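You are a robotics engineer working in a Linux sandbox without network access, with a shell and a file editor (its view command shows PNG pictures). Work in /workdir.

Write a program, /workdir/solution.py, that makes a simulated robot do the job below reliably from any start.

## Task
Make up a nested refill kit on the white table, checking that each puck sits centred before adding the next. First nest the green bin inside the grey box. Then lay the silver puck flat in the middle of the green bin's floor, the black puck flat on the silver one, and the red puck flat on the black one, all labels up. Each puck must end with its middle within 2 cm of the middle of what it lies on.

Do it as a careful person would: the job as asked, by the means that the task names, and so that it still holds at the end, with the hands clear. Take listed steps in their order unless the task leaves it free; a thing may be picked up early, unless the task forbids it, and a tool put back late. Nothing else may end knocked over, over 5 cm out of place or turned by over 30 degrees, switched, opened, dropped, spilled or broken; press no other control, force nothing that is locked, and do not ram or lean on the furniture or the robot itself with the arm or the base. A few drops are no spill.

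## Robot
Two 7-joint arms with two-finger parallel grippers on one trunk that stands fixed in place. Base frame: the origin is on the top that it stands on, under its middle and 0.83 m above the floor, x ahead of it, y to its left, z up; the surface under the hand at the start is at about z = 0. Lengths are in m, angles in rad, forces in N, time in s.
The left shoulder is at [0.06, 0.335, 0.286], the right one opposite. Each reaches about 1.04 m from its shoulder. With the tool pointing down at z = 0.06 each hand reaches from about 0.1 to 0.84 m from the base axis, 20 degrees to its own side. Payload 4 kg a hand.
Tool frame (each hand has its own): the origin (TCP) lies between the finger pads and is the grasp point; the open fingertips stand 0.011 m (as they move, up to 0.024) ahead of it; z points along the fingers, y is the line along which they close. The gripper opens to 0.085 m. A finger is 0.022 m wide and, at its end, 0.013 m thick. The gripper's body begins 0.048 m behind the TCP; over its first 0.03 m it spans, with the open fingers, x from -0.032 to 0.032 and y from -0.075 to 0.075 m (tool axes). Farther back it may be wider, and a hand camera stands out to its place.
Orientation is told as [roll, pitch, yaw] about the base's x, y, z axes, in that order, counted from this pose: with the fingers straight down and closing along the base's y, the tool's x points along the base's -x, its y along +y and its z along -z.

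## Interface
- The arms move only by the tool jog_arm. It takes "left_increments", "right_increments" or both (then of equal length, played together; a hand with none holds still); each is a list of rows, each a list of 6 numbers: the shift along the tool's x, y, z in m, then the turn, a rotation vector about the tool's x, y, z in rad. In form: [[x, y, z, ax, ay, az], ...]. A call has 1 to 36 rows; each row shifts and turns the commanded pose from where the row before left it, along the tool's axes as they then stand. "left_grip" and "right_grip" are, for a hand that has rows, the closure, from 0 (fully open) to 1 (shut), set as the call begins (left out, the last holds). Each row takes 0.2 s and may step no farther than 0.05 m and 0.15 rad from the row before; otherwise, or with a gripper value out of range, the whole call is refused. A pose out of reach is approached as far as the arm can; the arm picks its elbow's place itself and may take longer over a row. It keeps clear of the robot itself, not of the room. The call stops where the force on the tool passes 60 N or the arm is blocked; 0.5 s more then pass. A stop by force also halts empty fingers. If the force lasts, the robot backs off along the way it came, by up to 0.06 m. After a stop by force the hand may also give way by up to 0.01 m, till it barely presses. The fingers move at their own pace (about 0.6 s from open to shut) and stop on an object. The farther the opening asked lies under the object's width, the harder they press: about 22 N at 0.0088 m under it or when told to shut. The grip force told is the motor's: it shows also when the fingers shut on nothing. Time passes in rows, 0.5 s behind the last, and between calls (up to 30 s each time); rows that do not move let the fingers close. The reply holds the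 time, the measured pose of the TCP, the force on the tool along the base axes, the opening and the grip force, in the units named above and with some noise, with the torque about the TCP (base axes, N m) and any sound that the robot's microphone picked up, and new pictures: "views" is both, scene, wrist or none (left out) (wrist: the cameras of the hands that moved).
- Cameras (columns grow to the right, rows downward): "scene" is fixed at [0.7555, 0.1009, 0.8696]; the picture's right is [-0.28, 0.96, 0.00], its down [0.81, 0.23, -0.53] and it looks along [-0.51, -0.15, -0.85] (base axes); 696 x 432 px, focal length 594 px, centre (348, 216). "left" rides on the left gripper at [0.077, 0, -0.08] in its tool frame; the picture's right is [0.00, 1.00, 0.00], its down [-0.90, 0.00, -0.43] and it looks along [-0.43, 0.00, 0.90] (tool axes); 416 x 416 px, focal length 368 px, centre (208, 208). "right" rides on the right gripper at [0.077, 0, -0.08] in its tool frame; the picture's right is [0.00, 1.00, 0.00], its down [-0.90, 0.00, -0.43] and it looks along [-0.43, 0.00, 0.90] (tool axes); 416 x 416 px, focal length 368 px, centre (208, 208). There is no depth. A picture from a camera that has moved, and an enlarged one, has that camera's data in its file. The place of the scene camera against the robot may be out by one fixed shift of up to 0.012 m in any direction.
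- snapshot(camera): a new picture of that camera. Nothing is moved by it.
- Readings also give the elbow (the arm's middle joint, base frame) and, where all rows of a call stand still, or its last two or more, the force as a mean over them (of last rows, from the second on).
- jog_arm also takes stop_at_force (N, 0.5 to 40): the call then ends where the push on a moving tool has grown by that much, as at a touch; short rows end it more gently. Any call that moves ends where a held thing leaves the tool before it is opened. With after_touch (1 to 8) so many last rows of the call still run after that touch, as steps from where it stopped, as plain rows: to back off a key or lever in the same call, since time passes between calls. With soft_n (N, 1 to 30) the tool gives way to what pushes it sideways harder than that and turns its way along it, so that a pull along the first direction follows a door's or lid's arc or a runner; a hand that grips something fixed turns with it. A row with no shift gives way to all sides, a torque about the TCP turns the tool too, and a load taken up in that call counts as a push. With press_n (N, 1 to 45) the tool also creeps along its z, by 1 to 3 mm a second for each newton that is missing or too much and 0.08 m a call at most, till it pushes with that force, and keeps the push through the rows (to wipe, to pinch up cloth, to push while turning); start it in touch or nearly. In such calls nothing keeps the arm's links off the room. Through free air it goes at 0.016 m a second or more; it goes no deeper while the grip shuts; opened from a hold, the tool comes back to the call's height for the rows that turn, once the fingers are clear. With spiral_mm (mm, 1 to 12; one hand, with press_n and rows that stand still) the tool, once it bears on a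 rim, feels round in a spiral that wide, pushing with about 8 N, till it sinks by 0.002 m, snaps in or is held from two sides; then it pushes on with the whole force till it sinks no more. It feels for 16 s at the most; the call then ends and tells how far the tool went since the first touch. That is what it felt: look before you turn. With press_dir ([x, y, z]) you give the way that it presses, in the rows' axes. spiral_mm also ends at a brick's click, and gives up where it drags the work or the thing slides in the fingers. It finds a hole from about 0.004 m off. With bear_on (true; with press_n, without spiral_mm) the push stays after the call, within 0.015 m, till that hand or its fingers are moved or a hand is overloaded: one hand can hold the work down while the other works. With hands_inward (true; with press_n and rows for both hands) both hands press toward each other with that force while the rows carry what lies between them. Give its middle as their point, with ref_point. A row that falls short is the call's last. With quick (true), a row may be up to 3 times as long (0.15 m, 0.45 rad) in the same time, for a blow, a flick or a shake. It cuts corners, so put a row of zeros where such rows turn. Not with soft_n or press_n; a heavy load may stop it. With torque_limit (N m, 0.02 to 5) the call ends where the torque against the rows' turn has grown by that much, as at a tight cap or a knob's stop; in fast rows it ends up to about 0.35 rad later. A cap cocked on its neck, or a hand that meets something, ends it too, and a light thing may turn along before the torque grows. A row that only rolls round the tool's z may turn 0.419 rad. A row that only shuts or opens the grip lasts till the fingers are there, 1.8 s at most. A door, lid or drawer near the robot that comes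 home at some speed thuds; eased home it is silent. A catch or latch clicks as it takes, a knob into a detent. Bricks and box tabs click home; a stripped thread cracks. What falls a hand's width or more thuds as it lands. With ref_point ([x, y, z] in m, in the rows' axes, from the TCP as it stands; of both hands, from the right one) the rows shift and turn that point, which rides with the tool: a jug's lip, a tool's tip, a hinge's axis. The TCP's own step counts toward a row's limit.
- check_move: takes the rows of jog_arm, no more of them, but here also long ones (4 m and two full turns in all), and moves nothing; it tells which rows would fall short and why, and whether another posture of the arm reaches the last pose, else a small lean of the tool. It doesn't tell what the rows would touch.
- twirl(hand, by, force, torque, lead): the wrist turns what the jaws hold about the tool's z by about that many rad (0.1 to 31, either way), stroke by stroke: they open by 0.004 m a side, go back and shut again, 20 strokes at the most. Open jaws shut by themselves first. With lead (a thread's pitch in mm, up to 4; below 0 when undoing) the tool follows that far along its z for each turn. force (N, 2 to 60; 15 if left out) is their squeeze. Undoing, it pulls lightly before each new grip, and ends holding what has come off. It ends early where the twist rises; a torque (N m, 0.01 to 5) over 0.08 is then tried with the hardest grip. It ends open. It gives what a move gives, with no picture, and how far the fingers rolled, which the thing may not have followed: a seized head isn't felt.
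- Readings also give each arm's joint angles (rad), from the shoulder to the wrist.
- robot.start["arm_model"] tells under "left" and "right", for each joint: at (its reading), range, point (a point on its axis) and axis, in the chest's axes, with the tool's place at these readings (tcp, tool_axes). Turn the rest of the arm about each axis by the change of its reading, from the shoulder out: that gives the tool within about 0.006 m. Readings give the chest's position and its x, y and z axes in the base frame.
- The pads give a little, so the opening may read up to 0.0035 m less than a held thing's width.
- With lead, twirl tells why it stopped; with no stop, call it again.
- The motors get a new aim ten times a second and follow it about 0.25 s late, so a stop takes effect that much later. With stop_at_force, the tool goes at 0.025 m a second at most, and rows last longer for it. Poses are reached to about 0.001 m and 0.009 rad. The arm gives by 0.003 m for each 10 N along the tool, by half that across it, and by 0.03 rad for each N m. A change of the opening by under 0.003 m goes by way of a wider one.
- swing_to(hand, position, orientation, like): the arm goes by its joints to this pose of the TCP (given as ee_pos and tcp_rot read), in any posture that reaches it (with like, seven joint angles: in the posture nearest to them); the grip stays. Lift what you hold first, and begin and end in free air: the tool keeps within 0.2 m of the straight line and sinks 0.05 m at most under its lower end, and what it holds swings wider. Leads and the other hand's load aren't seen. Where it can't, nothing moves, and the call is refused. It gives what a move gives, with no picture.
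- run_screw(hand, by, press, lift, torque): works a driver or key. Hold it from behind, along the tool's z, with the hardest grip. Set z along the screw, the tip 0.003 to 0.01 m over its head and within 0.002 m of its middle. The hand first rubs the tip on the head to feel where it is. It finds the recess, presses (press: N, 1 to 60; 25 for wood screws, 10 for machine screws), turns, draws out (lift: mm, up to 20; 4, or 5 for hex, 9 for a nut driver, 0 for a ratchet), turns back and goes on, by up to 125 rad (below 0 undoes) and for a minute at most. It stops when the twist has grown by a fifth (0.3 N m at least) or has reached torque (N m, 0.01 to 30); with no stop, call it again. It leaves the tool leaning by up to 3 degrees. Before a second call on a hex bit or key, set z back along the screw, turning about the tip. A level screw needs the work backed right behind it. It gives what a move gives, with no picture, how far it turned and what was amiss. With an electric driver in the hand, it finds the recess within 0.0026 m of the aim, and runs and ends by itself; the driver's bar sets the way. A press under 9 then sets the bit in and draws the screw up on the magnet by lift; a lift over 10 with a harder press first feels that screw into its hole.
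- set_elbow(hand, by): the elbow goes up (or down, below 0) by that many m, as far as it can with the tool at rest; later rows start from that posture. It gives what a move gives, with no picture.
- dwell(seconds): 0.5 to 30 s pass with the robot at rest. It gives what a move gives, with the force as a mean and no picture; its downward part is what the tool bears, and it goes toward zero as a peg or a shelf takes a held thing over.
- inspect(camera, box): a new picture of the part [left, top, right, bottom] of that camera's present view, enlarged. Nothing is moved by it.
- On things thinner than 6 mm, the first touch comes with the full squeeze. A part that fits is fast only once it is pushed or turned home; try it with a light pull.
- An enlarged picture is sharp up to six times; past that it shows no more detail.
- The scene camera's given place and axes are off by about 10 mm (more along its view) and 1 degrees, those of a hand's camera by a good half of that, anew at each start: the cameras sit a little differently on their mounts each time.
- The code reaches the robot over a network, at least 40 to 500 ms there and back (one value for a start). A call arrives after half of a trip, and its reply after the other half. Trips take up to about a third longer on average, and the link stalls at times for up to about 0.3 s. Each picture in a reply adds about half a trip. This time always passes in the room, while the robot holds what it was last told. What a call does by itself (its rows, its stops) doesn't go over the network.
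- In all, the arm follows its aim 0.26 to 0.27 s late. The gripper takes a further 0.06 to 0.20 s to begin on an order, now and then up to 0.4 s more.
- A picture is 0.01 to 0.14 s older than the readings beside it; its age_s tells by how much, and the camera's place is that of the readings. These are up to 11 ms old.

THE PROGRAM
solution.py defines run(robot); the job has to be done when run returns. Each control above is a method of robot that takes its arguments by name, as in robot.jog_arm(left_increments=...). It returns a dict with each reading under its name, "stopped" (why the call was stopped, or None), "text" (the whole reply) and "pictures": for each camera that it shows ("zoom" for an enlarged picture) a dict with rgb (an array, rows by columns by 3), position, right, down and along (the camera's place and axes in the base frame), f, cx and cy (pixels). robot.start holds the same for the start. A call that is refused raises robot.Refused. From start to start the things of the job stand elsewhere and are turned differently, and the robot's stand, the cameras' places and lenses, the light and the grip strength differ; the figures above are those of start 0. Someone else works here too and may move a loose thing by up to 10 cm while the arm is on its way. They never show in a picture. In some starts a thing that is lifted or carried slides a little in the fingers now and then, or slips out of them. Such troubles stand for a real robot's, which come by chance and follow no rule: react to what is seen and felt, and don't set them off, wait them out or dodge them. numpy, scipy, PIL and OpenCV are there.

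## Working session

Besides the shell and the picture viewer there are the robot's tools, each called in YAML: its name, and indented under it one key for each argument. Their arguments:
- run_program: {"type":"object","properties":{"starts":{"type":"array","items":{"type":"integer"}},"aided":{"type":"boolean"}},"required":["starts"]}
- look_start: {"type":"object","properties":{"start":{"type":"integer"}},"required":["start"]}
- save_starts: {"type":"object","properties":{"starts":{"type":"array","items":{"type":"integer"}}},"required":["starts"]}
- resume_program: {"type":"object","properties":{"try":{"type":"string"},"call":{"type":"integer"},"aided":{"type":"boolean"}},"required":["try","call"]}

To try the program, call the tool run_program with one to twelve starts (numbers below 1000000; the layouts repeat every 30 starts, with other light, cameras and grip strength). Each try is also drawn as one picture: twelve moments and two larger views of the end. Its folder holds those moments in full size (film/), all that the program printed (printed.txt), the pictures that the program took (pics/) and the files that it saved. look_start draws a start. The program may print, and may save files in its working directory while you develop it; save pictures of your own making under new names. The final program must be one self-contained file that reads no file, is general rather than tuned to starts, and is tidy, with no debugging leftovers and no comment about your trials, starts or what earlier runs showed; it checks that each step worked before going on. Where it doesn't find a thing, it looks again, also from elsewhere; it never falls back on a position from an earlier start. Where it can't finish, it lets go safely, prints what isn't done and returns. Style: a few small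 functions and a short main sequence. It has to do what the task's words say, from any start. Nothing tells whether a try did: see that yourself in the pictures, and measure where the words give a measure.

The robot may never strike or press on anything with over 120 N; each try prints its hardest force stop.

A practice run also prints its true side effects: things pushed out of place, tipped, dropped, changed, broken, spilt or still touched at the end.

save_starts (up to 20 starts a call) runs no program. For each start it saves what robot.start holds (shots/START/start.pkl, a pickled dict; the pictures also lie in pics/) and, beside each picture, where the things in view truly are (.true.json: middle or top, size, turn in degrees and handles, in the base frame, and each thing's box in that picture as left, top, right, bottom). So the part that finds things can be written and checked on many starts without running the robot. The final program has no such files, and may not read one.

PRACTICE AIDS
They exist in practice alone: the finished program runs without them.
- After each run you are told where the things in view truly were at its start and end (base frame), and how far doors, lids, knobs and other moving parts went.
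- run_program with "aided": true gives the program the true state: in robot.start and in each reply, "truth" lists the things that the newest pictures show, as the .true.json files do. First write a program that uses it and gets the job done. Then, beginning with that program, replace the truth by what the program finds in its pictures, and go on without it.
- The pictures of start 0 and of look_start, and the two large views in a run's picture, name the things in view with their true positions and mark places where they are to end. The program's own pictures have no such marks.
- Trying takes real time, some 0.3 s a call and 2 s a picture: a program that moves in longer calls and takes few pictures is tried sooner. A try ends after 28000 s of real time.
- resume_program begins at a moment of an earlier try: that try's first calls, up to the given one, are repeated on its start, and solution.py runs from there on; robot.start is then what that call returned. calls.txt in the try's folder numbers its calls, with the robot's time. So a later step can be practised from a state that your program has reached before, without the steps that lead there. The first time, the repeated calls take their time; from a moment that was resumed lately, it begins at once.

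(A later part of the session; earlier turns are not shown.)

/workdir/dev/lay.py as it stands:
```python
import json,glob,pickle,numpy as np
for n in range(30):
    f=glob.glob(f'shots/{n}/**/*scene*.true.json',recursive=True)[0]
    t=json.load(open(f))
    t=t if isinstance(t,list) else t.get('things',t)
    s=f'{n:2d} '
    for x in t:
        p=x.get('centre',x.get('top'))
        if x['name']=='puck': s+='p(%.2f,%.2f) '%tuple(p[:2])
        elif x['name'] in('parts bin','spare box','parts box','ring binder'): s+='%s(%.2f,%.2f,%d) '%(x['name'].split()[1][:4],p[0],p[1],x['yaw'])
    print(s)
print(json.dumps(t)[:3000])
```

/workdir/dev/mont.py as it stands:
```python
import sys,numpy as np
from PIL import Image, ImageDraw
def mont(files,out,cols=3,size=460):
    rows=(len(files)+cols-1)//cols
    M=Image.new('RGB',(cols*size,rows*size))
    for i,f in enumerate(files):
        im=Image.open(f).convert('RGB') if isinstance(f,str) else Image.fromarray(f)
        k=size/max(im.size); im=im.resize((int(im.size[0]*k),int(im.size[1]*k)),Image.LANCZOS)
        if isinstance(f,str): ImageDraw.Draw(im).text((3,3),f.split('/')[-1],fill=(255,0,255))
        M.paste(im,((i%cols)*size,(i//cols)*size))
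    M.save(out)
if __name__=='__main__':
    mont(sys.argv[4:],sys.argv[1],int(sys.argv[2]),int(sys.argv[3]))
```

```bash
cd /workdir; cat src/e_job.py
```

```text
# ---------------------------------------------------------------- planning

Task = namedtuple("Task", "starts grasps costs goals")  # like poses of the thing, tool poses in it, where it may go
Plan = namedtuple("Plan", "cost arm pick put grasp width")
Load = namedtuple("Load", "arm name grasp origin")

TURNS = np.radians(np.arange(0, 360, 12))
LOW = 0.07  # the last look is taken from this far above


class Cell:
    """The robot and what it knows of the table."""

    def __init__(self, robot):
        self.robot = robot
        self.arms = [Arm(robot, "left"), Arm(robot, "right")]
        self.things, self.bumps, self.load = {}, [], None

    def other(self, arm):
        return self.arms[arm is self.arms[0]]

    def solids(self, arm, without=None):
        """All that this arm has to keep off, with the other arm at rest."""
        other = self.other(arm)
        tool, points, _ = other.forward(other.inverse(lookout_pose(other, other.rest)[None])[0])
        chain = [other.base[:3, 3], *points[0, [1, 3, 5]], tool[0, :3, 3]]
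        found = MAST + self.bumps + [rod(*link) for link in zip(chain, chain[1:], (0.07, 0.08, 0.08, 0.11))]
        return found + [solid for name, frame in self.things.items() if name != without for solid in solids_of(name, frame)]


def lookout_pose(arm, bearing):
    """High and close to the shoulder, the camera looking out."""
    return arm.base @ pose(yaw=bearing) @ pose(0.17, 0, HIGH + 0.03, 0.4 * arm.side) @ DOWN


def hovering(name, tool):
    return raised(tool, HANDLING[name].hover - tool[2, 3])


def puck_grasps(pitches):
    """Tool poses on a flat puck, leaning about the closing line, the fingertips just off the ground."""
    pitches = np.radians(pitches)
    lean = np.abs(pitches)
    pinch = 0.003 + 0.002 * np.sin(lean)
    into = (PUCK_H / 2 + pinch - 0.0035 - 0.011 * np.sin(lean)) / np.cos(lean)
    return pose(z=pinch, pitch=pitches) @ pose(z=tip_reach(2 * PUCK_R) - np.maximum(into, 0.002)) @ DOWN, 4 * lean ** 2


def bin_grasps():
    """Tool poses on the bin's back wall and side walls."""
    walls = [(0.059, 0, np.pi / 2, 0.024, 0.0), (0.004, 0.0498, 0, 0.012, 0.3), (0.004, -0.0498, 0, 0.012, 0.3)]
    grasps, costs = [], []
    for (x, y, yaw, depth, cost), flip, pitch in product(walls, (0, np.pi), np.radians(np.arange(-32, 33, 8))):
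        grasps.append(pose(x, y, BIN_H - 0.008, yaw + flip, pitch) @ pose(z=tip_reach(0.008) + 0.008 - depth) @ DOWN)
        costs.append(cost + 3 * pitch ** 2)
    return np.array(grasps), np.array(costs)


def landing_costs(cell, arm, name, tools):
    return column_cost(arm, tools, HANDLING[name].release, cell.solids(arm, name), HANDLING[name].hover)


def way(cell, arm, start, goal, name=None, grasp=None):
    """A path for the open hand, or for the hand that holds the named thing with this grasp."""
    balls = np.r_[hand_balls(HANDLING[name].release), load_balls(name, grasp)] if name else hand_balls(OPEN)
    return route(arm, start, goal, balls, cell.solids(arm, name))


def best_plan(cell, name, task, arms):
    """The cheapest way for one of the arms to take the thing and set it on one of the goals, or None."""
    plans, picks, puts = [], task.starts[:, None] @ task.grasps, task.goals[:, None] @ task.grasps
    for arm in arms:
        put_joints, put_cost = landing_costs(cell, arm, name, puts)
        for narrower, width in enumerate(HANDLING[name].openings):
            joints, cost = column_cost(arm, picks, width, cell.solids(arm, name), HANDLING[name].hover)
            cost += 0.08 * np.abs(joints - arm.joints).max(-1) + task.costs + 0.4 * narrower
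            total = cost[:, None] + put_cost + 0.08 * np.abs(joints[:, None] - put_joints).max(-1)
            for index in np.argsort(total, axis=None)[:5]:
                start, goal, grasp = np.unravel_index(index, total.shape)
                plans.append(Plan(total.flat[index], arm, picks[start, grasp], puts[goal, grasp], task.grasps[grasp], width))
    for plan in sorted((plan for plan in plans if plan.cost < np.inf), key=lambda plan: plan.cost):
        above = hovering(name, plan.pick)
        if way(cell, plan.arm, above, hovering(name, plan.put), name, plan.grasp) is not None and (
                lined_up(plan.arm.aim, above) or way(cell, plan.arm, plan.arm.aim, above) is not None):
            return plan
    return None


def goals_of(cell, name):
    """The poses in which the thing lies as asked."""
    under = cell.things[BASES[name]]
    if name == "bin":
        return under @ grid(0, 0, BOX_FLOOR, (np.pi / 2, -np.pi / 2), 0)
    if name == "silver":
        return under @ grid(-STACK_SHIFT, 0, BIN_FLOOR + PUCK_H / 2, TURNS, 0)
    return raised(grid(*under[:3, 3], heading(cell.things["bin"]) + TURNS, 0), PUCK_H)


def free_spots(cell, name):
    """A few bare places near the thing, within easy reach of the arm that serves the box."""
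    spots = grid(np.arange(0.12, 0.5, 0.03), np.arange(-0.45, 0.75, 0.03), 0.0, 0, 0)
    server = min(cell.arms, key=lambda arm: abs(gap(arm.base, cell.things["box"]) - 0.42))
    room = np.min([distance(solid, spots[:, :3, 3] + (0, 0, 0.01)) for solid in cell.solids(server, name)], 0)
    good = (room > 0.09) & (np.abs(gap(spots, server.base) - 0.45) < 0.16) & (gap(spots, cell.things["box"]) > 0.15)
    spots = spots[good]
    return spots[np.argsort(gap(spots, cell.things[name]))[:6]]


def task_for(cell, name, spots=None):
    """How the thing may be taken, and set where it belongs or else on one of the spots."""
    frame = cell.things[name]
    if spots is None:
        goals = goals_of(cell, name)
    else:
        goals = (spots[:, None] @ grid(0, 0, 0 if name == "bin" else PUCK_H / 2, TURNS[::4], 0)).reshape(-1, 4, 4)
    if name == "bin":
        return Task(frame[None], *bin_grasps(), goals)
    return Task(grid(*frame[:3, 3], TURNS, 0), *puck_grasps(np.arange(-32, 33, 8)), goals)


# ---------------------------------------------------------------- actions

def travel(cell, arm, goal):
    if lined_up(arm.aim, goal):
        return arm.move(goal)
    path = way(cell, arm, arm.aim, goal, *(cell.load[1:3] if cell.load else ()))
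    if path is None:
        raise Trouble(f"there is no clear way for the {arm.name} hand")
    arm.jog(paced(path))
    arm.lift_elbow()


def go_to_lookout(cell, arm, bearing):
    goal = lookout_pose(arm, bearing)
    if arm.aim[2, 3] < HIGH - 0.01:
        x, y = (arm.aim - arm.base)[:2, 3]
        travel(cell, arm, lookout_pose(arm, np.clip(np.arctan2(y, x), *arm.bearings)) @ pose(z=0.02))
    if np.abs(step(arm.aim, goal)).max() > 0.01:
        arm.swing(goal)


def search(cell, names, views):
    """Look from one lookout after another till all these things have been seen."""
    missing = set(names)
    for arm, bearing in views:
        other = cell.other(arm)
        if other.aim[2, 3] < HIGH:
            go_to_lookout(cell, other, other.rest)
        go_to_lookout(cell, arm, bearing)
        missing -= cell.eyes.look(arm)
        if not missing:
            return missing
    return missing


def lined_up(a, b):
    return gap(a, b) < 0.015 and np.abs(step(a, b)[3:]).max() < 0.25


def approach(cell, arm, name, needed, tool, aim):
    """Come down over the pose that aim() gives from the newest look, till the things stay where they were seen."""
    for _ in range(5):
        travel(cell, arm, hovering(name, tool))
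        if needed not in cell.eyes.look(arm):
            raise Trouble(f"the {needed} is not where it was")
        tool = aim()
        if lined_up(hovering(name, tool), arm.aim):
            before = cell.things[needed]
            arm.move(raised(tool, LOW))
            if needed in cell.eyes.look(arm) and gap(before, cell.things[needed]) < 0.006:
                return tool
            arm.move(hovering(name, tool))
    raise Trouble(f"the hand could not line up on the {needed}")


def pick(cell, name, plan, make_task):
    arm, plans = plan.arm, []

    def aim():
        plans.append(best_plan(cell, name, make_task(), [arm]))
        if not plans[-1]:
            raise Trouble(f"the {name} cannot be taken where it lies")
        if abs(arm.width - plans[-1].width) > 0.004:
            arm.grip(plans[-1].width)
        return plans[-1].pick

    tool = approach(cell, arm, name, name, plan.pick, aim)
    plan = plans[-1]
    print('plan', name, arm.name, 'cost %.2f' % plan.cost, 'w', plan.width, 'pitch %.0f' % np.degrees(np.arcsin(plan.pick[2, 0])), 'side' * bool(abs(plan.grasp[1,3]) > 0.03))
    if arm.move(tool, touch=4):
        raise Trouble(f"the fingers met something on the way to the {name}")
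    cell.eyes.look(arm)
    arm.grip(0)
    cell.load = Load(arm, name, plan.grasp, tool)
    check_hold(cell)
    arm.move(hovering(name, tool), stride=0.02)
    check_hold(cell)


def holding(cell):
    low, high = HANDLING[cell.load.name].held
    return low < cell.load.arm.width < high


def check_hold(cell):
    if not holding(cell):
        raise Trouble(f"the {cell.load.name} is not in the fingers")


def set_down(cell, goals, needed):
    arm, name = cell.load[:2]

    def aim():
        check_hold(cell)
        tools = goals() @ cell.load.grasp
        joints, cost = landing_costs(cell, arm, name, tools)
        cost += 0.08 * np.abs(joints - arm.joints).max(1)
        if cost.min() == np.inf:
            raise Trouble(f"there is no room to set the {name} down")
        return tools[cost.argmin()]

    for _ in range(3):
        if needed:
            tool = approach(cell, arm, name, needed, aim(), aim)
        else:
            tool = aim()
            travel(cell, arm, hovering(name, tool))
            arm.move(raised(tool, LOW))
        touched = arm.move(raised(tool, -0.008), touch=4)
        if not touched or abs(arm.at[2, 3] - tool[2, 3]) > 0.003: print('touch', touched, np.round(step(tool, arm.at)[:3], 4), arm.width)
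        if touched and arm.at[2, 3] < tool[2, 3] + 0.012:
            return release(cell)
        arm.move(hovering(name, tool))
    raise Trouble(f"the {name} did not come to rest where it should")


def release(cell):
    arm, name, grasp, _ = cell.load
    cell.eyes.look(arm)
    cell.things[name] = arm.at @ np.linalg.inv(grasp)
    arm.grip(HANDLING[name].release)
    cell.load = None
    arm.move(hovering(name, arm.aim))


def transfer(cell, name, spots=None):
    """Carry the thing to where it belongs, or to one of the spots. Tells whether an arm could."""
    plan = best_plan(cell, name, task_for(cell, name, spots), cell.arms)
    if plan:
        other = cell.other(plan.arm)
        go_to_lookout(cell, other, other.rest)
        pick(cell, name, plan, lambda: task_for(cell, name, spots))
        set_down(cell, lambda: task_for(cell, name, spots).goals, None if spots is not None else "box" if name == "bin" else "bin")
        if name not in cell.eyes.look(plan.arm):
            raise Trouble(f"the {name} is not where it was put")
    return plan


def put_back(cell):
    """Empty the hand without dropping anything."""
    cell.load.arm.grip(0)
    arm, name, _, origin = cell.load
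    if holding(cell):
        travel(cell, arm, hovering(name, origin))
        arm.move(raised(origin, -0.008), touch=4)
        release(cell)
    else:
        cell.load = None
        arm.grip(HANDLING[name].release)


def sits(cell, name):
    """Whether the thing lies centred on what it belongs on."""
    frame, under = cell.things[name], cell.things[BASES[name]]
    if name == "bin":
        corners = place(np.linalg.inv(under) @ frame, np.array(list(product((-0.052, 0.055), (-0.05, 0.05), [0]))))
        return np.all(np.abs(corners[:, :2]) < (0.07, 0.1))
    level = abs(frame[2, 3] - goals_of(cell, name)[0, 2, 3]) < 0.008
    return level and frame[2, 2] > 0.9 and gap(frame, under) < (0.016 if name == "silver" else 0.011)


def views_near(cell, frame):
    views = [(arm, bearing) for arm in cell.arms for bearing in np.linspace(*arm.bearings, 6)]
    return sorted(views, key=lambda view: gap(lookout_pose(*view) @ pose(-0.17), frame))


def run(robot):
    cell = Cell(robot)
    left, right = cell.arms
    for arm in cell.arms:
        arm.move(raised(arm.aim, HIGH + 0.01 - arm.aim[2, 3]))
    search(cell, ["x"], [(right, 0.7), (right, right.rest), (left, -0.6), (left, 0.2), (left, left.rest)])
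    cell.eyes.look(None)
    for attempt in range(10):
        name = next((name for name in BASES if not sits(cell, name)), None)
        if name is None:
            break
        try:
            if not transfer(cell, name):
                print('ASIDE', name)
                if not transfer(cell, name, free_spots(cell, name)):
                    print('NO PLAN', name)
                    break
        except Trouble as trouble:
            print('TROUBLE', trouble, 'view', cell.eyes.n, [np.round(a.at[:3, 3], 3) for a in cell.arms])
            try:
                robot.dwell(seconds=1.0)
                if cell.load:
                    put_back(cell)
                for arm in cell.arms:
                    if arm.aim[2, 3] < HIGH - 0.02:
                        arm.move(raised(arm.aim, max(0.005, HANDLING[name].hover - arm.aim[2, 3])))
                        if name not in cell.eyes.look(arm):
                            search(cell, [name], views_near(cell, cell.things[name]))
            except Trouble as trouble:
                print('TROUBLE2', trouble)
    for arm in cell.arms:
        go_to_lookout(cell, arm, arm.rest)
    cell.eyes.look(None)
    print('END', {name: (bool(sits(cell, name)), round(float(gap(cell.things[name], cell.things[BASES[name]])), 4)) for name in BASES})
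```

```bash
cd /workdir; cat src/d_see.py; cat dev/vlib.py
```

```text
# ---------------------------------------------------------------- pictures

def block(xs, ys, zs):
    return list(product(xs, ys, zs))


def ring(radius, z=0.0, count=24):
    angles = 2 * np.pi * np.arange(count) / count
    return np.c_[radius * np.cos(angles), radius * np.sin(angles), np.full(count, z)]


def rounded(x, y, z):
    return block((-x, x), (0.005 - y, y - 0.005), [z]) + block((0.005 - x, x - 0.005), (-y, y), [z])


def across_bin(profile, ys=(-0.051, 0.051)):
    return [(x, y, z) for x, z in profile for y in ys]


BIN_SIDE = ((-0.052, 0), (0.0554, 0), (0.0554, BIN_H), (-0.065, 0.036), (-0.051, BIN_H))
SHAPES = {  # the corners of convex parts
    "box": [rounded(0.065, 0.0955, 0) + rounded(0.07, 0.1, 0.06)],
    "puck": [np.r_[ring(PUCK_R, PUCK_H / 2, 20), ring(PUCK_R, -PUCK_H / 2, 20)]],
    "bin": [across_bin(BIN_SIDE[:4]), across_bin(BIN_SIDE, (0.048, 0.051)), across_bin(BIN_SIDE, (-0.048, -0.051)),
            block((0.055, 0.065), (-0.047, 0.047), (0.057, 0.0705))],
    "binder": [block((-0.1425, 0.1425), (-0.039, 0.039), (0, 0.318))],
}
Edges = namedtuple("Edges", "points tangents faces lengths")


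def edges_of(corners, spacing=0.02):
    """Short pieces of a convex part's edges, each with the two faces that meet in it."""
    hull, pieces = ConvexHull(corners), []
    for face, corner in product(range(len(hull.simplices)), range(3)):
        faces = hull.equations[[face, hull.neighbors[face, corner]], :3]
        if face < hull.neighbors[face, corner] and faces[0] @ faces[1] < 0.999:
            a, b = hull.points[np.delete(hull.simplices[face], corner)]
            length, tangent = np.linalg.norm(b - a), np.cross(*faces)
            count = int(length / spacing) + 1
            pieces += [(a + (b - a) * (i + 0.5) / count, tangent / np.linalg.norm(tangent), faces, length / count)
                       for i in range(count)]
    return Edges(*(np.array(column, np.float32) for column in zip(*pieces)))


BOX_EDGES, PUCK_EDGES = edges_of(*SHAPES["box"]), edges_of(*SHAPES["puck"])


class View:
    """A picture and its camera."""

    def __init__(self, picture):
        self.rgb = cv2.GaussianBlur(picture["rgb"].astype(np.float32), (0, 0), 0.7)
        self.shade = np.log(self.rgb.mean(2) + 25)
        self.frame = pose(*picture["position"])
        self.frame[:3, :3] = np.transpose([picture[axis] for axis in ("right", "down", "along")])
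        self.focus, self.centre = np.float32(picture["f"]), np.float32([picture["cx"], picture["cy"]]) - 0.5
        self.hidden = np.zeros(self.shade.shape, bool)

    def pixels(self, frames, points):
        seen = place(np.float32(np.linalg.inv(self.frame) @ frames), np.float32(points))
        return self.centre + self.focus * seen[..., :2] / np.maximum(seen[..., 2:], 0.005)

    def sample(self, image, frames, points):
        """The image's values at these points of each frame; NaN outside of the picture."""
        return cv2.remap(np.float32(image), self.pixels(frames, points), None, cv2.INTER_LINEAR, borderValue=(np.nan,) * 4)

    def silhouettes(self, frames, parts, margin=0):
        """For each frame, a mask of the pixels that these parts cover."""
        for corners in zip(*(np.int32(16 * (self.pixels(frames, part) + margin)) for part in parts)):
            mask = np.zeros(np.add(self.shade.shape, 2 * margin), np.uint8)
            for part in corners:
                cv2.fillConvexPoly(mask, cv2.convexHull(part), 1, shift=4)
            yield mask

    def hide(self, frame, parts):
        self.hidden |= next(self.silhouettes(frame[None], parts)) > 0

    def tint(self, channel, least):
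        """From 0 to 1, how clearly each pixel is red, green or blue."""
        own, rest = self.rgb[..., channel], np.delete(self.rgb, channel, 2).max(2)
        return np.clip(((own - rest) / (own + 20) - least) / 0.1, 0, 1)

    def places(self, z, spacing, wanted):
        """Places at this height over the table that show where the mask is set."""
        frames = pose(z=z)[None]
        points = np.stack(np.meshgrid(np.arange(-0.1, 0.76, spacing), np.arange(-0.7, 1.1, spacing), 0), -1)[:, :, 0]
        return pose(*points[self.sample(wanted, frames, points) > 0][:, :2].T, z)


def climb(score, frames, size, moves, finest=0.0005):
    """Improve each of the poses by ever smaller moves. Gives the poses and their scores."""
    frames = frames.copy()
    while size > finest:
        moving, values = np.arange(len(frames)), np.zeros(len(frames))
        for _ in range(8):
            tried = frames[moving, None] @ moves(size)
            scores = score(tried.reshape(-1, 4, 4), size).reshape(len(moving), -1)
            frames[moving], values[moving] = tried[np.arange(len(moving)), scores.argmax(1)], scores.max(1)
            moving = moving[scores.argmax(1) > 0]
            if not len(moving):
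                break
        size /= 2
    return frames, values


def level_moves(size):
    steps = np.array([0, -size, size])
    return np.concatenate([grid(steps, steps, 0, 0, 0), pose(yaw=14 * steps[1:])])


def peaks(frames, values, count, apart):
    """The best poses that do not lie close together."""
    chosen, values = [], np.nan_to_num(values)
    while len(chosen) < count and values.max(initial=0) > 0:
        chosen.append(frames[values.argmax()])
        values = np.where(gap(frames, chosen[-1]) < apart, 0, values)
    return np.reshape(chosen, (-1, 4, 4))


def unlike(a, b):
    """A distance between poses that counts their turn too."""
    return gap(a, b) + 0.04 * np.linalg.norm(a[..., :3, :3] - b[..., :3, :3], axis=(-1, -2))


def darker(inner, outer):
    return np.clip((outer - inner) / 0.12 - 0.5, -0.5, 1)


def different(inner, outer):
    return 1.5 * np.tanh(np.abs(outer - inner).max(-1) / 0.1) - 0.5


def match(view, image, edges, rule, frames, reach):
    """For each pose of a part: the length of its outline that the image bears out, that is in view, and in all."""
    if len(frames) > 1000:
        return np.concatenate([match(view, image, edges, rule, part, reach) for part in np.array_split(frames, 2)], 1)
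    rays = edges.points - np.float32(np.linalg.inv(frames) @ view.frame[:, 3])[:, None, :3]
    front = [np.sum(rays * edges.faces[:, face], -1) < 0 for face in (0, 1)]
    side = np.float32(front[1]) - front[0]
    if rule is different:  # sharp edges count also where they are not part of the outline
        side += front[0] & front[1] & (np.sum(edges.faces[:, 0] * edges.faces[:, 1], 1) < 0.5)
    across = np.cross(edges.tangents, rays)
    span, depth = np.linalg.norm(across, axis=-1), np.linalg.norm(rays, axis=-1)
    outward = across * (side * np.maximum(reach, 1.2 * depth / view.focus) / span)[..., None]
    agreement = rule(view.sample(image, frames, edges.points - outward), view.sample(image, frames, edges.points + outward))
    lengths = np.abs(side) * edges.lengths * span / depth
    return np.array([np.nansum(lengths * agreement, 1), np.sum(lengths * np.isfinite(agreement), 1), lengths.sum(1)])


def shifts(size):
    return grid(*[(0, -size, size)] * 3, 0, 0)


def find_pads(view, tool, width):
    """Where the finger pads seem to be, as a shift along the tool's axes, and how well they were seen."""
    tip, image = tip_reach(width) - 0.001, np.log(view.rgb + 25)
    pads = [edges_of(block((-0.011, 0.011), (s * width / 2, s * (width / 2 + 0.0075)), (tip - 0.0375, tip)), 0.008) for s in (-1, 1)]
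    edges = Edges(*map(np.concatenate, zip(*pads)))

    def score(frames, reach):
        found, _, whole = match(view, image, edges, different, tool @ frames, reach)
        return found / whole

    span = np.arange(-0.021, 0.022, 0.003)
    frames = grid(span, span, span, 0, 0)
    frames, values = climb(score, frames[np.argsort(-score(frames, 0.002))[:20]], 0.0016, shifts, 0.0003)
    return frames[values.argmax(), :3, 3], values.max()
import sys,pickle,glob,time,json,os
sys.path.insert(0,'/workdir/dev')
from mont import mont
exec(compile(''.join(open('/workdir/src/'+f).read() for f in ('a_base.py','b_arm.py','c_clear.py','d_see.py')),'sol','exec'))
np.set_printoptions(linewidth=200,precision=4,suppress=True)
def load(run,n): return pickle.load(open(glob.glob(f'/workdir/runs/*{run}/v{int(n):03d}.pkl')[-1],'rb'))
def draw(im,view,shape,frame,col):
    rays=shape.points-(np.linalg.inv(frame)@view.frame[:,3])[:3]; fr=np.einsum('ki,kfi->fk',rays,shape.faces)<0
    k=im.shape[0]/view.rgb.shape[0]
    for s in np.flatnonzero(fr[0]!=fr[1]):
        h=shape.tangents[s]*shape.lengths[s]*0.35
        a,b=(view.pixels(frame,[shape.points[s]-h,shape.points[s]+h])+0.5)*k-0.5
        if np.abs([a,b]).max()<5000: cv2.line(im,tuple(np.int32(a*16)),tuple(np.int32(b*16)),col,1,cv2.LINE_AA,4)
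def draw(im,view,parts,frame,col):
    k=im.shape[0]/view.rgb.shape[0]; m=np.zeros(im.shape[:2],np.uint8)
    for p in parts: cv2.fillConvexPoly(m,cv2.convexHull(np.int32(16*((view.pixels(frame,p)+0.5)*k-0.5))),1,shift=4)
    im[(m>0)&(cv2.erode(m,np.ones((3,3)))==0)]=col
CAL=pickle.load(open('/workdir/dev/cal.pkl','rb'))
def true_view(run,v):
    view=View(v['pic']); k=[k for k in CAL if k[0].endswith(run) and k[1]==v['cam']]
    if k:
        x=CAL[k[0]]; D=pose(*x[:3]); D[:3,:3]=Rotation.from_rotvec(x[3:]).as_matrix(); view.frame=view.frame@D
    return view
def armof(v): return v['arms'][v['cam']=='right']
```

```bash
cd /workdir; cat dev/t1.py dev/t2.py dev/t3.py dev/t4.py dev/show.py dev/mont.py dev/cal.py; cat dev/mock.py; ls runs; nproc; free -g
```

```text
exec(open('/workdir/dev/vlib.py').read())
ims=[]
for n in (0,2,3,4,6,7,8,9,10,12,16,19):
    v=load('start35',n); view=View(v['pic']); im=v['pic']['rgb'].copy()
    for name in ('box','bin','binder'):
        t=time.time(); r=find_large(view,name,0,None)
        if r:
            f,q=r; tr=v['out'].get(name,v['known'].get(name))
            print(n,name,np.round(q,2),np.round((f-tr)[:2,3]*1000),round(np.degrees(heading(f)-heading(tr))),'%.2fs'%(time.time()-t))
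            if min(q[:2])>0.3: draw(im,view,SHAPES[name],f,{'box':(255,0,0),'bin':(255,0,255),'binder':(255,255,0)}[name])
    ims.append(im)
mont(ims,'/workdir/dev/m.png',4,380)
exec(open('/workdir/dev/vlib.py').read())
ims=[]
for n in (3,6,16,19):
    v=load('start35',n); view=View(v['pic']); im=cv2.resize(v['pic']['rgb'],None,fx=1.5,fy=1.5)
    f,_=find_large(view,'bin',None); draw(im,view,SHAPES['bin'],f,(255,0,255)); ims.append(im)
    ims.append(np.uint8(np.dstack([view.tint(1,0.08)*255]*3)))
mont(ims,'/workdir/dev/m.png',4,400)
exec(open('/workdir/dev/vlib.py').read())
ims=[]
for run,n in (('start35',14),('start35',13),('start35',36),('start35',3)):
    v=load(run,n); view=true_view(run,v); T,_,w=armof(v); k=3
    im=cv2.resize(v['pic']['rgb'],None,fx=k,fy=k,interpolation=cv2.INTER_CUBIC); im=np.uint8(255*(im/255.)**0.6)
    tip=tip_reach(w); print(w,tip)
    for s in (-1,1):
        P=np.array(block((-.011,.011),(s*w/2,s*(w/2+.013)),(tip,tip-.0375)))
        for i in range(8):
            for j in range(i):
                if (P[i]!=P[j]).sum()==1:
                    a,b=(view.pixels(T,P[[i,j]])+.5)*k-.5; cv2.line(im,tuple(np.int32(a*16)),tuple(np.int32(b*16)),(255,0,0),1,cv2.LINE_AA,4)
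    ims.append(im[260*k:])
from PIL import Image
Image.fromarray(np.concatenate(ims[:3])).save('/workdir/dev/m.png')
exec(open('/workdir/dev/vlib.py').read())
from multiprocessing import Pool
def job(key):
    run,cam=key; x=CAL[key]; L=[]
    for f in sorted(glob.glob(f'/workdir/runs/{run}/v*.pkl')):
        v=pickle.load(open(f,'rb'))
        if v['cam']!=cam or v['held']: continue
        view=View(v['pic']); T,_,w=armof(v); t=time.time()
        s,q=find_pads(view,T,w)
        L.append((f[-7:-4],w,q,-view.frame[:3,:3].T@T[:3,:3]@s*1000,time.time()-t))
        if len(L)>=7: break
    eq=x[:3]+np.cross(x[3:],[0,0.03,0.125])
    return f'{run} {cam} true-equivalent {np.round(eq*1000,1)} t={L[0][-1]:.2f}\n   '+' | '.join(f'{n} w{w*1000:.0f} q{q:.2f} '+' '.join('%.1f'%a for a in s-eq*1000) for n,w,q,s,_ in L)
with Pool(2) as p:
    for r in p.imap(job,list(CAL)): print(r)
import sys,pickle; sys.path.insert(0,'/workdir/dev')
from mont import *
d=sys.argv[1]; ims=[]
for a in sys.argv[4:]:
    dd,n=(a.split(':') if ':' in a else (d,a))
    import glob
    v=pickle.load(open(glob.glob(f'/workdir/runs/*{dd}/v{int(n):03d}.pkl')[-1],'rb')); im=Image.fromarray(v['pic']['rgb']); ImageDraw.Draw(im).text((3,3),f"{dd}:{n} {v['cam']}",fill=(255,0,255)); ims.append(np.array(im))
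mont(ims,'/workdir/dev/m.png',int(sys.argv[2]),int(sys.argv[3]))
import sys,numpy as np
from PIL import Image, ImageDraw
def mont(files,out,cols=3,size=460):
    rows=(len(files)+cols-1)//cols
    M=Image.new('RGB',(cols*size,rows*size))
    for i,f in enumerate(files):
        im=Image.open(f).convert('RGB') if isinstance(f,str) else Image.fromarray(f)
        k=size/max(im.size); im=im.resize((int(im.size[0]*k),int(im.size[1]*k)),Image.LANCZOS)
        if isinstance(f,str): ImageDraw.Draw(im).text((3,3),f.split('/')[-1],fill=(255,0,255))
        M.paste(im,((i%cols)*size,(i//cols)*size))
    M.save(out)
if __name__=='__main__':
    mont(sys.argv[4:],sys.argv[1],int(sys.argv[2]),int(sys.argv[3]))
# true camera extrinsics per run and arm, from puck edge fits seeded at the truth
exec(open('/workdir/dev/vlib.py').read())
from scipy.optimize import least_squares
out={}
for d in sorted(glob.glob('/workdir/runs/00[89]_*')):
    obs={'left':[],'right':[]}
    for f in sorted(glob.glob(d+'/v*.pkl')):
        v=pickle.load(open(f,'rb'))
        if v['cam']=='scene': continue
        view=View(v['pic']); img=np.log(view.rgb+25)
        for n in PUCKS:
            if n not in v['out'] or n==v['held'] or v['out'][n][2,3]>0.011 or v['out'][n+'_tilt']>1: continue
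            T=v['out'][n]; px=view.pixels(T,[[0,0,0]])[0]
            if px.min()<30 or px.max()>385: continue
            g=T@grid(np.arange(-.018,.019,.003),np.arange(-.018,.019,.003),0,0,0)
            sc=lambda F,r: match(view,img,PUCK_EDGES,different,F,r)[0]
            F,val=climb(sc,peaks(g,sc(g,0.002),3,0.005),0.002,lambda s:grid((0,-s,s),(0,-s,s),0,0,0),0.0002)
            m=match(view,img,PUCK_EDGES,different,F[[val.argmax()]],0.001)[:,0]
            if m[0]/m[2]>0.55: obs[v['cam']].append(((np.linalg.inv(view.frame)@T[:,3])[:3],view.pixels(F[val.argmax()],[[0,0,0]])[0],view.focus))
    for c,o in obs.items():
        if len(o)<5: continue
        P=np.array([a for a,_,_ in o]); U=np.array([b for _,b,_ in o]); f=o[0][2]
        def res(x):
            Q=Rotation.from_rotvec(x[3:]).inv().apply(P-x[:3]); return np.r_[((207.5+f*Q[:,:2]/Q[:,2:]-U)*Q[:,2:]/f).ravel()*1000,x[:3]*30,x[3:]*30]
        r=least_squares(res,np.zeros(6),loss='soft_l1'); out[d.split('/')[-1],c]=r.x
        print(d.split('/')[-1],c,len(o),'f',f,np.round(r.x[:3]*1000,1),np.round(np.degrees(r.x[3:]),2),'rms',np.round(np.median(np.abs(r.fun[:-6])),2),np.round(np.abs(r.fun[:-6]).max(),1),'depths',np.round([P[:,2].min(),P[:,2].max()],2))
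pickle.dump(out,open('/workdir/dev/cal.pkl','wb'))
"""Kinematic stand-in for the robot, for checking the planner offline."""
import sys,pickle,json,time,types,io,contextlib,traceback
SRC=''.join(open('/workdir/src/'+f).read() for f in ('a_base.py','b_arm.py','c_clear.py','d_truth.py','e_job.py'))
exec(compile(SRC,'sol','exec'))
class Mock:
    class Refused(Exception): pass
    def __init__(s,n,seed=None):
        s.start=pickle.load(open(f'/workdir/shots/{n}/start.pkl','rb')); s.t=0; s.obj={}; s.held=None; s.minroom=(9,''); s.rng=np.random.default_rng(seed)
        t=json.load(open(f'/workdir/shots/{n}/pics/000_scene.true.json'))['things']
        for c in('left','right'):
            for x in json.load(open(f'/workdir/shots/{n}/pics/000_{c}.true.json'))['things']:
                if x['name']!='puck' and not any(y['name']==x['name'] for y in t): t.append(x)
        for nm,p in zip(PUCKS,[x for x in t if x['name']=='puck']): s.obj[nm]=pose(*p['centre'][:2],PUCK_H/2)
        s.extra=[]
        for x in t:
            p=x.get('centre',x.get('top')); a=np.radians(x.get('yaw',0))
            if x['name']=='parts bin': s.obj['bin']=pose(*p[:2],0,a)
            elif x['name'] in('parts box','spare box'): s.obj['box']=pose(*p[:2],0,a)
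            elif x['name']=='ring binder': s.obj['binder']=pose(*p[:2],0,a+np.pi/2)
            elif x['name']!='puck' and len(x.get('size',[]))==3: s.extra.append((x['name'],Solid(pose(*p,a),np.array(x['size'])/2,0)))
        if seed is not None:
            nm=s.rng.choice(['bin','box',*PUCKS]); rad={'bin':.08,'box':.12}
            for _ in range(200):
                a=s.rng.uniform(0,6.3); d=s.rng.uniform(.04,.1); f=pose(d*np.cos(a),d*np.sin(a))@s.obj[nm]@pose(yaw=s.rng.uniform(-.3,.3))
                pts=place(f,np.array([[x,y,0.] for x in np.linspace(-1,1,5) for y in np.linspace(-1,1,5)])*{'bin':(.065,.052,0),'box':(.07,.1,0)}.get(nm,(.016,.016,0))); pts[:,2]=0.012
                sol=MAST[:1]+[rod((.06,y,0),(.06,y,.2),.05) for y in(-.33,.33)]+[e for _,e in s.extra]+[q for k,g in s.obj.items() if k!=nm for q in solids_of(k,g)]
                if min(distance(q,pts).min() for q in sol)>0.02 and pts[:,0].min()>-0.03 and (nm=='box' or gap(f,s.obj['box'])>0.09) and (nm=='bin' or gap(f,s.obj['bin'])>0.07): s.obj[nm]=f; s.moved=nm; break
        s.arm={h:Arm(s,h) for h in('left','right')}
        s.start['truth']=s.truth()
    def truth(s):
        o=[]
        for k in('bin','box',*PUCKS,'binder'):
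            if k not in s.obj: continue
            f=s.obj[k]; o.append(dict(name={'bin':'parts bin','box':'parts box','binder':'ring binder'}.get(k,'puck'),centre=list(f[:3,3]),yaw=np.degrees(heading(f))-90*(k=='binder'),tilt=0,foot_top_z=[f[2,3]-PUCK_H/2*(k in PUCKS),0]))
        return o
    def reply(s,stopped=None):
        r=dict(stopped=stopped,t=s.t,truth=s.truth())
        for h,a in s.arm.items():
            T=a.forward(a.joints[None])[0][0]
            r[h+'_ee_pos']=T[:3,3]; r[h+'_tcp_rot']=Rotation.from_matrix((T@DOWN)[:3,:3]).as_euler('xyz'); r[h+'_joint angles']=a.joints.copy(); r[h+'_width']=a.width
        return r
    def check(s,a,what):
        T,P,_=a.forward(a.joints[None]); b=hand_balls(max(a.width,0.003))
        if s.held and s.held[0] is a: s.obj[s.held[1]]=T[0]@s.held[2]
        pts=place(T[0],b[:,:3]); rad=b[:,3]
        sh=np.linspace(0,1,6)[:,None]; lk=np.r_[P[0,3]+sh*(P[0,5]-P[0,3]),P[0,3]+sh*(P[0,1]-P[0,3])]
        pts=np.r_[pts,lk]; rad=np.r_[rad,np.full(12,0.045)]
        for k,q in [('mast',m) for m in MAST]+s.extra+[('binder',q) for q in (solids_of('binder',s.obj['binder']) if 'binder' in s.obj else [])]:
            r=(distance(q,pts)-rad).min()
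            if r<s.minroom[0]: s.minroom=(round(float(r),3),f'{k} {a.name} {what} t={s.t:.0f}')
    def servo(s,a,goal,null=0):
        for i in range(8):
            T,P,A=a.forward(a.joints[None]); T,P,A=T[0],P[0],A[0]
            e=np.r_[goal[:3,3]-T[:3,3],Rotation.from_matrix(goal[:3,:3]@T[:3,:3].T).as_rotvec()]
            if np.abs(e).max()<2e-4: break
            J=np.c_[np.cross(A,T[:3,3]-P),A].T
            for _ in range(2):
                dq=J.T@np.linalg.solve(J@J.T+1e-5*np.eye(6),e); q=a.joints+dq
                bad=(q<a.limits[:,0])|(q>a.limits[:,1])
                if not bad.any(): break
                J[:,bad]=0
            a.joints=np.clip(a.joints+dq/max(1,np.abs(dq).max()/.2),*a.limits.T)
    def support(s,k):
        f=s.obj[k]; z=0
        if gap(f,s.obj['box'])<0.06: z=BOX_FLOOR
        if k in PUCKS:
            if gap(f,s.obj['bin'])<0.04: z=s.obj['bin'][2,3]+BIN_FLOOR
            for o in PUCKS:
                if o!=k and gap(f,s.obj[o])<0.02: z=max(z,s.obj[o][2,3]+PUCK_H/2)
            z+=PUCK_H/2
        return z
    def jog_arm(s,stop_at_force=None,**kw):
        h='left' if 'left_increments' in kw else 'right'; a=s.arm[h]; s.t+=0.9
        if h+'_grip' in kw:
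            w=OPEN*(1-kw[h+'_grip']); s.t+=0.6
            if w<0.001:
                if not s.held:
                    k=min((k for k in BASES),key=lambda k:np.linalg.norm(s.obj[k][:3,3]+(0,0,0.06*(k=='bin'))-a.aim[:3,3]-0.015*a.aim[:3,2])-0.055*(k=='bin'))
                    s.held=(a,k,np.linalg.inv(a.aim)@s.obj[k])
                a.width=0.011 if s.held[1]=='bin' else 0.038
            else:
                a.width=w
                if s.held and s.held[0] is a: k=s.held[1]; s.held=None; s.obj[k][2,3]=s.support(k)
        for r in kw[h+'_increments']:
            r=np.array(r); assert np.linalg.norm(r[:3])<=0.05 and np.linalg.norm(r[3:])<=0.15
            D=pose(*r[:3]); D[:3,:3]=Rotation.from_rotvec(r[3:]).as_matrix(); a.aim=a.aim@D
            s.t+=max(0.2,np.linalg.norm(r[:3])/0.025 if stop_at_force else 0)
            hit=0
            if s.held and s.held[0] is a:
                s.obj[s.held[1]]=a.aim@s.held[2]; hit=s.support(s.held[1])-s.obj[s.held[1]][2,3]
                if hit>0.002: a.aim=raised(a.aim,hit)
            s.servo(a,a.aim); s.check(a,'jog')
            if hit>0.002: return s.reply('as much as was asked')
        return s.reply()
    def swing_to(s,hand,position,orientation,like):
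        a=s.arm[hand]; q0=a.joints; g=pose(*position); g[:3,:3]=Rotation.from_euler('xyz',orientation).as_matrix()@DOWN[:3,:3]
        s.t+=1+2.6*np.abs(like-q0).max()
        for u in np.linspace(0,1,20): a.joints=q0+u*(np.array(like)-q0); s.check(a,'swing')
        a.aim=g; return s.reply()
    def set_elbow(s,hand,by):
        a=s.arm[hand]; a.joints=a.inverse(a.aim[None])[0][0]; s.t+=2; return s.reply()
    def snapshot(s,camera): s.t+=0.4; return s.reply()
    def dwell(s,seconds): s.t+=seconds; return s.reply()
def one(arg):
    n,seed=arg; t=time.time(); m=Mock(n,seed); buf=io.StringIO()
    with contextlib.redirect_stdout(buf):
        try: run(m)
        except Exception: print('CRASH',traceback.format_exc()[-700:])
    L=buf.getvalue().splitlines()
    brief=' '.join(f"{l.split()[1]}:{l.split()[2][0]}/{l.split()[4]}/p{l.split()[8]}" for l in L if l.startswith('plan'))
    bad=[l for l in L if l.startswith(('TROUBLE','NO PLAN','ASIDE'))]
    ok=L and L[-1].startswith('END') and 'False' not in L[-1]
    return f"{n:2d} {seed} {getattr(m,'moved','')} {'ok' if ok else 'FAIL'} T={m.t:.0f} cpu={time.time()-t:.0f} {m.minroom} {brief} {sorted(set(bad)) or ''}"+('\n'+'\n'.join(L) if 'v' in sys.argv or any('CRASH' in l for l in L) else '')
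if __name__=='__main__':
    from multiprocessing import Pool
    jobs=[(n,sd) for sd in eval(sys.argv[2]) for n in eval(sys.argv[1])]
    with Pool(2) as p:
        for r in p.imap(one,jobs): print(r,flush=True)
003_start4
004_start26
005_start27
006_start4
007_start0
008_start0
008_start1
008_start26
009_start32
009_start33
009_start35
009_start37
009_start38
009_start41
009_start42
009_start47
009_start48
009_start54
2
               total        used        free      shared  buff/cache   available
Mem:               3           0           3           0           0           3
Swap:              0           0           0
```

```bash
cd /workdir; export OMP_NUM_THREADS=1 OPENBLAS_NUM_THREADS=1; python dev/lay.py 2>&1 | head -70; cat shots/0/pics/000_scene.true.json | head -c 5000
```

```text
 0 bin(0.31,0.27,-94) p(0.54,-0.11) p(0.13,-0.15) p(0.31,-0.39) bind(0.50,0.45,-90) box(0.21,0.04,-111) 
 1 bin(0.29,0.32,31) box(0.21,-0.00,163) p(0.38,-0.24) p(-0.00,-0.11) p(0.31,-0.26) bind(0.55,0.40,-90) box(0.21,-0.00,163) 
 2 bin(0.30,0.42,-178) box(0.22,-0.11,80) p(0.44,-0.07) p(0.15,0.02) p(0.30,-0.27) bind(0.55,0.50,-90) box(0.22,-0.11,80) 
 3 bin(0.38,0.38,-6) box(0.27,0.13,-72) p(0.26,-0.02) p(0.12,-0.04) p(0.15,-0.20) bind(0.55,0.50,-90) box(0.27,0.13,-72) 
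 4 bin(0.31,0.28,59) box(0.18,0.09,-99) p(0.34,-0.13) p(0.12,-0.06) p(0.29,-0.30) bind(0.50,0.45,-90) box(0.18,0.09,-99) 
 5 bin(0.23,0.39,-74) box(0.22,-0.01,-84) p(0.38,-0.06) p(0.07,-0.11) p(0.20,-0.23) bind(0.55,0.40,-90) box(0.22,-0.01,-84) 
 6 bin(0.24,0.28,116) box(0.28,0.01,-4) p(0.45,-0.11) p(0.12,-0.07) p(0.41,-0.20) bind(0.55,0.45,-90) box(0.28,0.01,-4) 
 7 bin(0.25,0.13,114) box(0.33,-0.07,-92) p(0.33,-0.27) p(0.10,-0.04) p(0.27,-0.29) box(0.33,-0.07,-92) 
 8 bin(0.19,0.31,-93) box(0.22,0.02,-23) p(0.21,-0.24) p(0.09,-0.17) p(0.19,-0.31) box(0.22,0.02,-23) bind(0.55,0.50,-90) 
 9 bin(0.26,0.29,9) box(0.34,0.11,-78) p(0.43,-0.15) p(0.13,-0.03) p(0.20,-0.34) bind(0.55,0.40,-90) box(0.34,0.11,-78) 
10 bin(0.10,0.18,-18) box(0.38,-0.01,-9) p(0.59,-0.12) p(0.14,0.02) p(0.37,-0.40) bind(0.55,0.40,-90) box(0.38,-0.01,-9) 
11 bin(0.28,0.71,3) box(0.23,0.52,-72) p(0.49,0.32) p(0.03,0.45) p(0.04,0.22) box(0.23,0.52,-72) 
12 bin(0.22,0.44,-115) box(0.27,0.03,-9) p(0.35,-0.20) p(0.10,-0.07) p(0.21,-0.39) bind(0.50,0.40,-90) box(0.27,0.03,-9) 
13 bin(0.22,0.33,30) box(0.33,-0.00,-158) p(0.29,-0.18) p(0.11,-0.09) p(0.21,-0.20) bind(0.55,0.50,-90) box(0.33,-0.00,-158) 
14 bin(0.24,0.41,-164) box(0.38,0.19,50) p(0.42,0.01) p(0.09,0.07) p(0.30,-0.12) bind(0.55,0.50,-90) box(0.38,0.19,50) 
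15 bin(0.33,0.33,-26) box(0.17,0.10,177) p(0.41,-0.09) p(0.26,-0.13) p(0.29,-0.36) bind(0.55,0.50,-90) 
16 bin(0.31,0.24,-30) box(0.14,0.15,0) p(0.42,-0.09) p(0.14,-0.00) p(0.18,-0.28) bind(0.55,0.40,-90) 
17 bin(0.25,0.35,-76) box(0.25,-0.10,166) p(0.38,-0.01) p(0.11,-0.04) p(0.25,-0.37) box(0.25,-0.10,166) bind(0.50,0.50,-90) 
18 bin(0.28,0.43,-35) box(0.32,0.09,-76) p(0.40,-0.08) p(0.11,0.00) p(0.36,-0.39) bind(0.55,0.40,-90) box(0.32,0.09,-76) 
19 bin(0.25,0.39,115) box(0.28,0.10,-131) p(0.33,-0.26) p(0.20,-0.07) p(0.30,-0.32) bind(0.55,0.45,-90) box(0.28,0.10,-131) 
20 bin(0.19,0.28,75) box(0.38,0.07,-93) p(0.35,-0.13) p(0.18,-0.16) p(0.29,-0.47) bind(0.55,0.40,-90) box(0.38,0.07,-93) 
21 bin(0.29,0.27,171) box(0.17,-0.00,-92) p(0.44,-0.09) p(0.34,0.07) p(0.37,-0.20) bind(0.55,0.45,-90) 
22 bin(0.28,0.31,26) box(0.29,0.01,-79) p(0.42,-0.17) p(0.17,-0.11) p(0.34,-0.21) bind(0.55,0.45,-90) box(0.29,0.01,-79) 
23 bin(0.30,0.34,0) box(0.17,0.07,-153) p(0.40,-0.21) p(0.29,-0.39) p(0.39,-0.42) bind(0.55,0.40,-90) box(0.17,0.07,-153) 
24 bin(0.18,0.72,-29) box(0.20,0.48,-88) p(0.43,0.47) p(0.18,0.28) p(0.28,0.17) box(0.20,0.48,-88) 
25 bin(0.21,0.30,-7) box(0.35,0.03,175) p(0.44,-0.16) p(0.20,-0.07) p(0.35,-0.22) bind(0.55,0.50,-90) box(0.35,0.03,175) 
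26 bin(0.27,0.33,82) box(0.20,0.11,-92) p(0.26,-0.04) p(0.05,0.09) p(0.20,-0.17) bind(0.50,0.50,-90) box(0.20,0.11,-92) 
27 bin(0.36,0.28,-96) box(0.20,0.04,13) p(0.53,-0.24) p(0.12,-0.24) p(0.26,-0.30) box(0.20,0.04,13) bind(0.55,0.45,-90) 
28 bin(0.17,0.57,72) box(0.23,0.31,169) p(0.39,0.00) p(0.26,0.14) p(0.32,-0.24) 
29 bin(0.31,0.49,-65) box(0.31,0.22,-166) p(0.44,-0.12) p(0.03,-0.09) p(0.31,-0.42) bind(0.55,0.45,-90) box(0.31,0.22,-166) 
[{"name": "parts bin", "centre": [0.306, 0.491, 0.036], "size": [0.13, 0.103, 0.072], "yaw": -65.0, "tilt": 0, "foot_top_z": [0.0, 0.072], "box": [537, 146, 599, 207]}, {"name": "spare box", "top": [0.31, 0.216, 0.004], "size": [0.126, 0.186], "yaw": -166.0}, {"name": "puck", "centre": [0.443, -0.119, 0.01], "size": [0.038, 0.038, 0.019], "yaw": 164.0, "tilt": 0, "foot_top_z": [0.0, 0.019], "box": [402, 335, 424, 359]}, {"name": "puck", "centre": [0.032, -0.087, 0.01], "size": [0.038, 0.038, 0.019], "yaw": -95.0, "tilt": 0, "foot_top_z": [0.0, 0.019], "box": [298, 204, 315, 220]}, {"name": "puck", "centre": [0.306, -0.416, 0.01], "size": [0.038, 0.038, 0.019], "yaw": -86.0, "tilt": 0, "foot_top_z": [0.0, 0.019], "box": [216, 364, 240, 389]}, {"name": "ring binder", "centre": [0.55, 0.45, 0.159], "size": [0.078, 0.285, 0.318], "yaw": -90.0, "tilt": 0, "foot_top_z": [0.0, 0.318], "box": [579, 90, 696, 299]}, {"name": "cross screwdriver", "centre": [0.51, -0.137, 0.015], "size": [0.204, 0.034, 0.031], "yaw": -84.0, "tilt": 0, "foot_top_z": [0.0, 0.031], "handles": [[0.504, -0.081, 0.015]], "box": [387, 338, 475, 419]}, {"name": "parts box", "centre": [0.31, 0.216, 0.03], "size": [0.14, 0.2, 0.06], "yaw": -166.0, "tilt": 0, "foot_top_z": [0.0, 0.06], "box": [440, 179, 542, 270]}, {"name": "clipboard", "centre": [0.61, 0.213, 0.009], "size":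 [0.2, 0.28, 0.018], "yaw": 0.0, "tilt": 0, "foot_top_z": [0.0, 0.018], "box": [506, 258, 696, 413]}]
{"time_s": 0.0, "things": [{"name": "parts bin", "centre": [0.309, 0.269, 0.036], "size": [0.13, 0.103, 0.072], "yaw": -94.0, "tilt": 0, "foot_top_z": [0.0, 0.072], "box": [492, 247, 585, 336]}, {"name": "puck", "centre": [0.543, -0.114, 0.01], "size": [0.038, 0.038, 0.019], "yaw": 23.0, "tilt": 0, "foot_top_z": [0.0, 0.019], "box": [242, 355, 269, 384]}, {"name": "first green parts bin", "top": [0.309, 0.27, 0.003], "size": [0.092, 0.092], "yaw": -94.0}, {"name": "puck", "centre": [0.131, -0.155, 0.01], "size": [0.038, 0.038, 0.019], "yaw": -118.0, "tilt": 0, "foot_top_z": [0.0, 0.019], "box": [303, 142, 324, 164]}, {"name": "puck", "centre": [0.307, -0.393, 0.01], "size": [0.038, 0.038, 0.019], "yaw": 77.0, "tilt": 0, "foot_top_z": [0.0, 0.019], "box": [142, 189, 167, 212]}, {"name": "cross screwdriver", "centre": [0.46, -0.167, 0.015], "size": [0.204, 0.034, 0.031], "yaw": -84.0, "tilt": 0, "foot_top_z": [0.0, 0.031], "handles": [[0.454, -0.111, 0.015]], "box": [181, 300, 307, 329]}, {"name": "clipboard", "centre": [0.56, 0.183, 0.009], "size": [0.2, 0.28, 0.018], "yaw": 0.0, "tilt": 0, "foot_top_z": [0.0, 0.018], "box": [338, 341, 561, 432]}, {"name": "ring binder", "centre": [0.5, 0.45, 0.159], "size": [0.078, 0.285, 0.318], "yaw": -90.0, "tilt": 0, "foot_top_z": [0.0, 0.318], "box": [623, 285, 696, 432]}, {"name": "parts box", "centre": [0.211, 0.036, 0.03], "size": [0.14, 0.2, 0.06], "yaw": -111.0, "tilt": 0, "foot_top_z": [0.0, 0.06], "box": [339, 140, 446, 271]}, {"name": "hex key set", "centre": [0.5, -0.45, 0.014], "size": [0.105, 0.036, 0.028], "yaw": -100.0, "tilt": 0, "foot_top_z": [0.0, 0.028], "box": [32, 263, 104, 313]}]}
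```

```bash
cd /workdir; python dev/show.py start35 4 380 0 1 2 3 4 5 6 7 8 9 10 11 12 13 14 15
```

```text
(no output)
```

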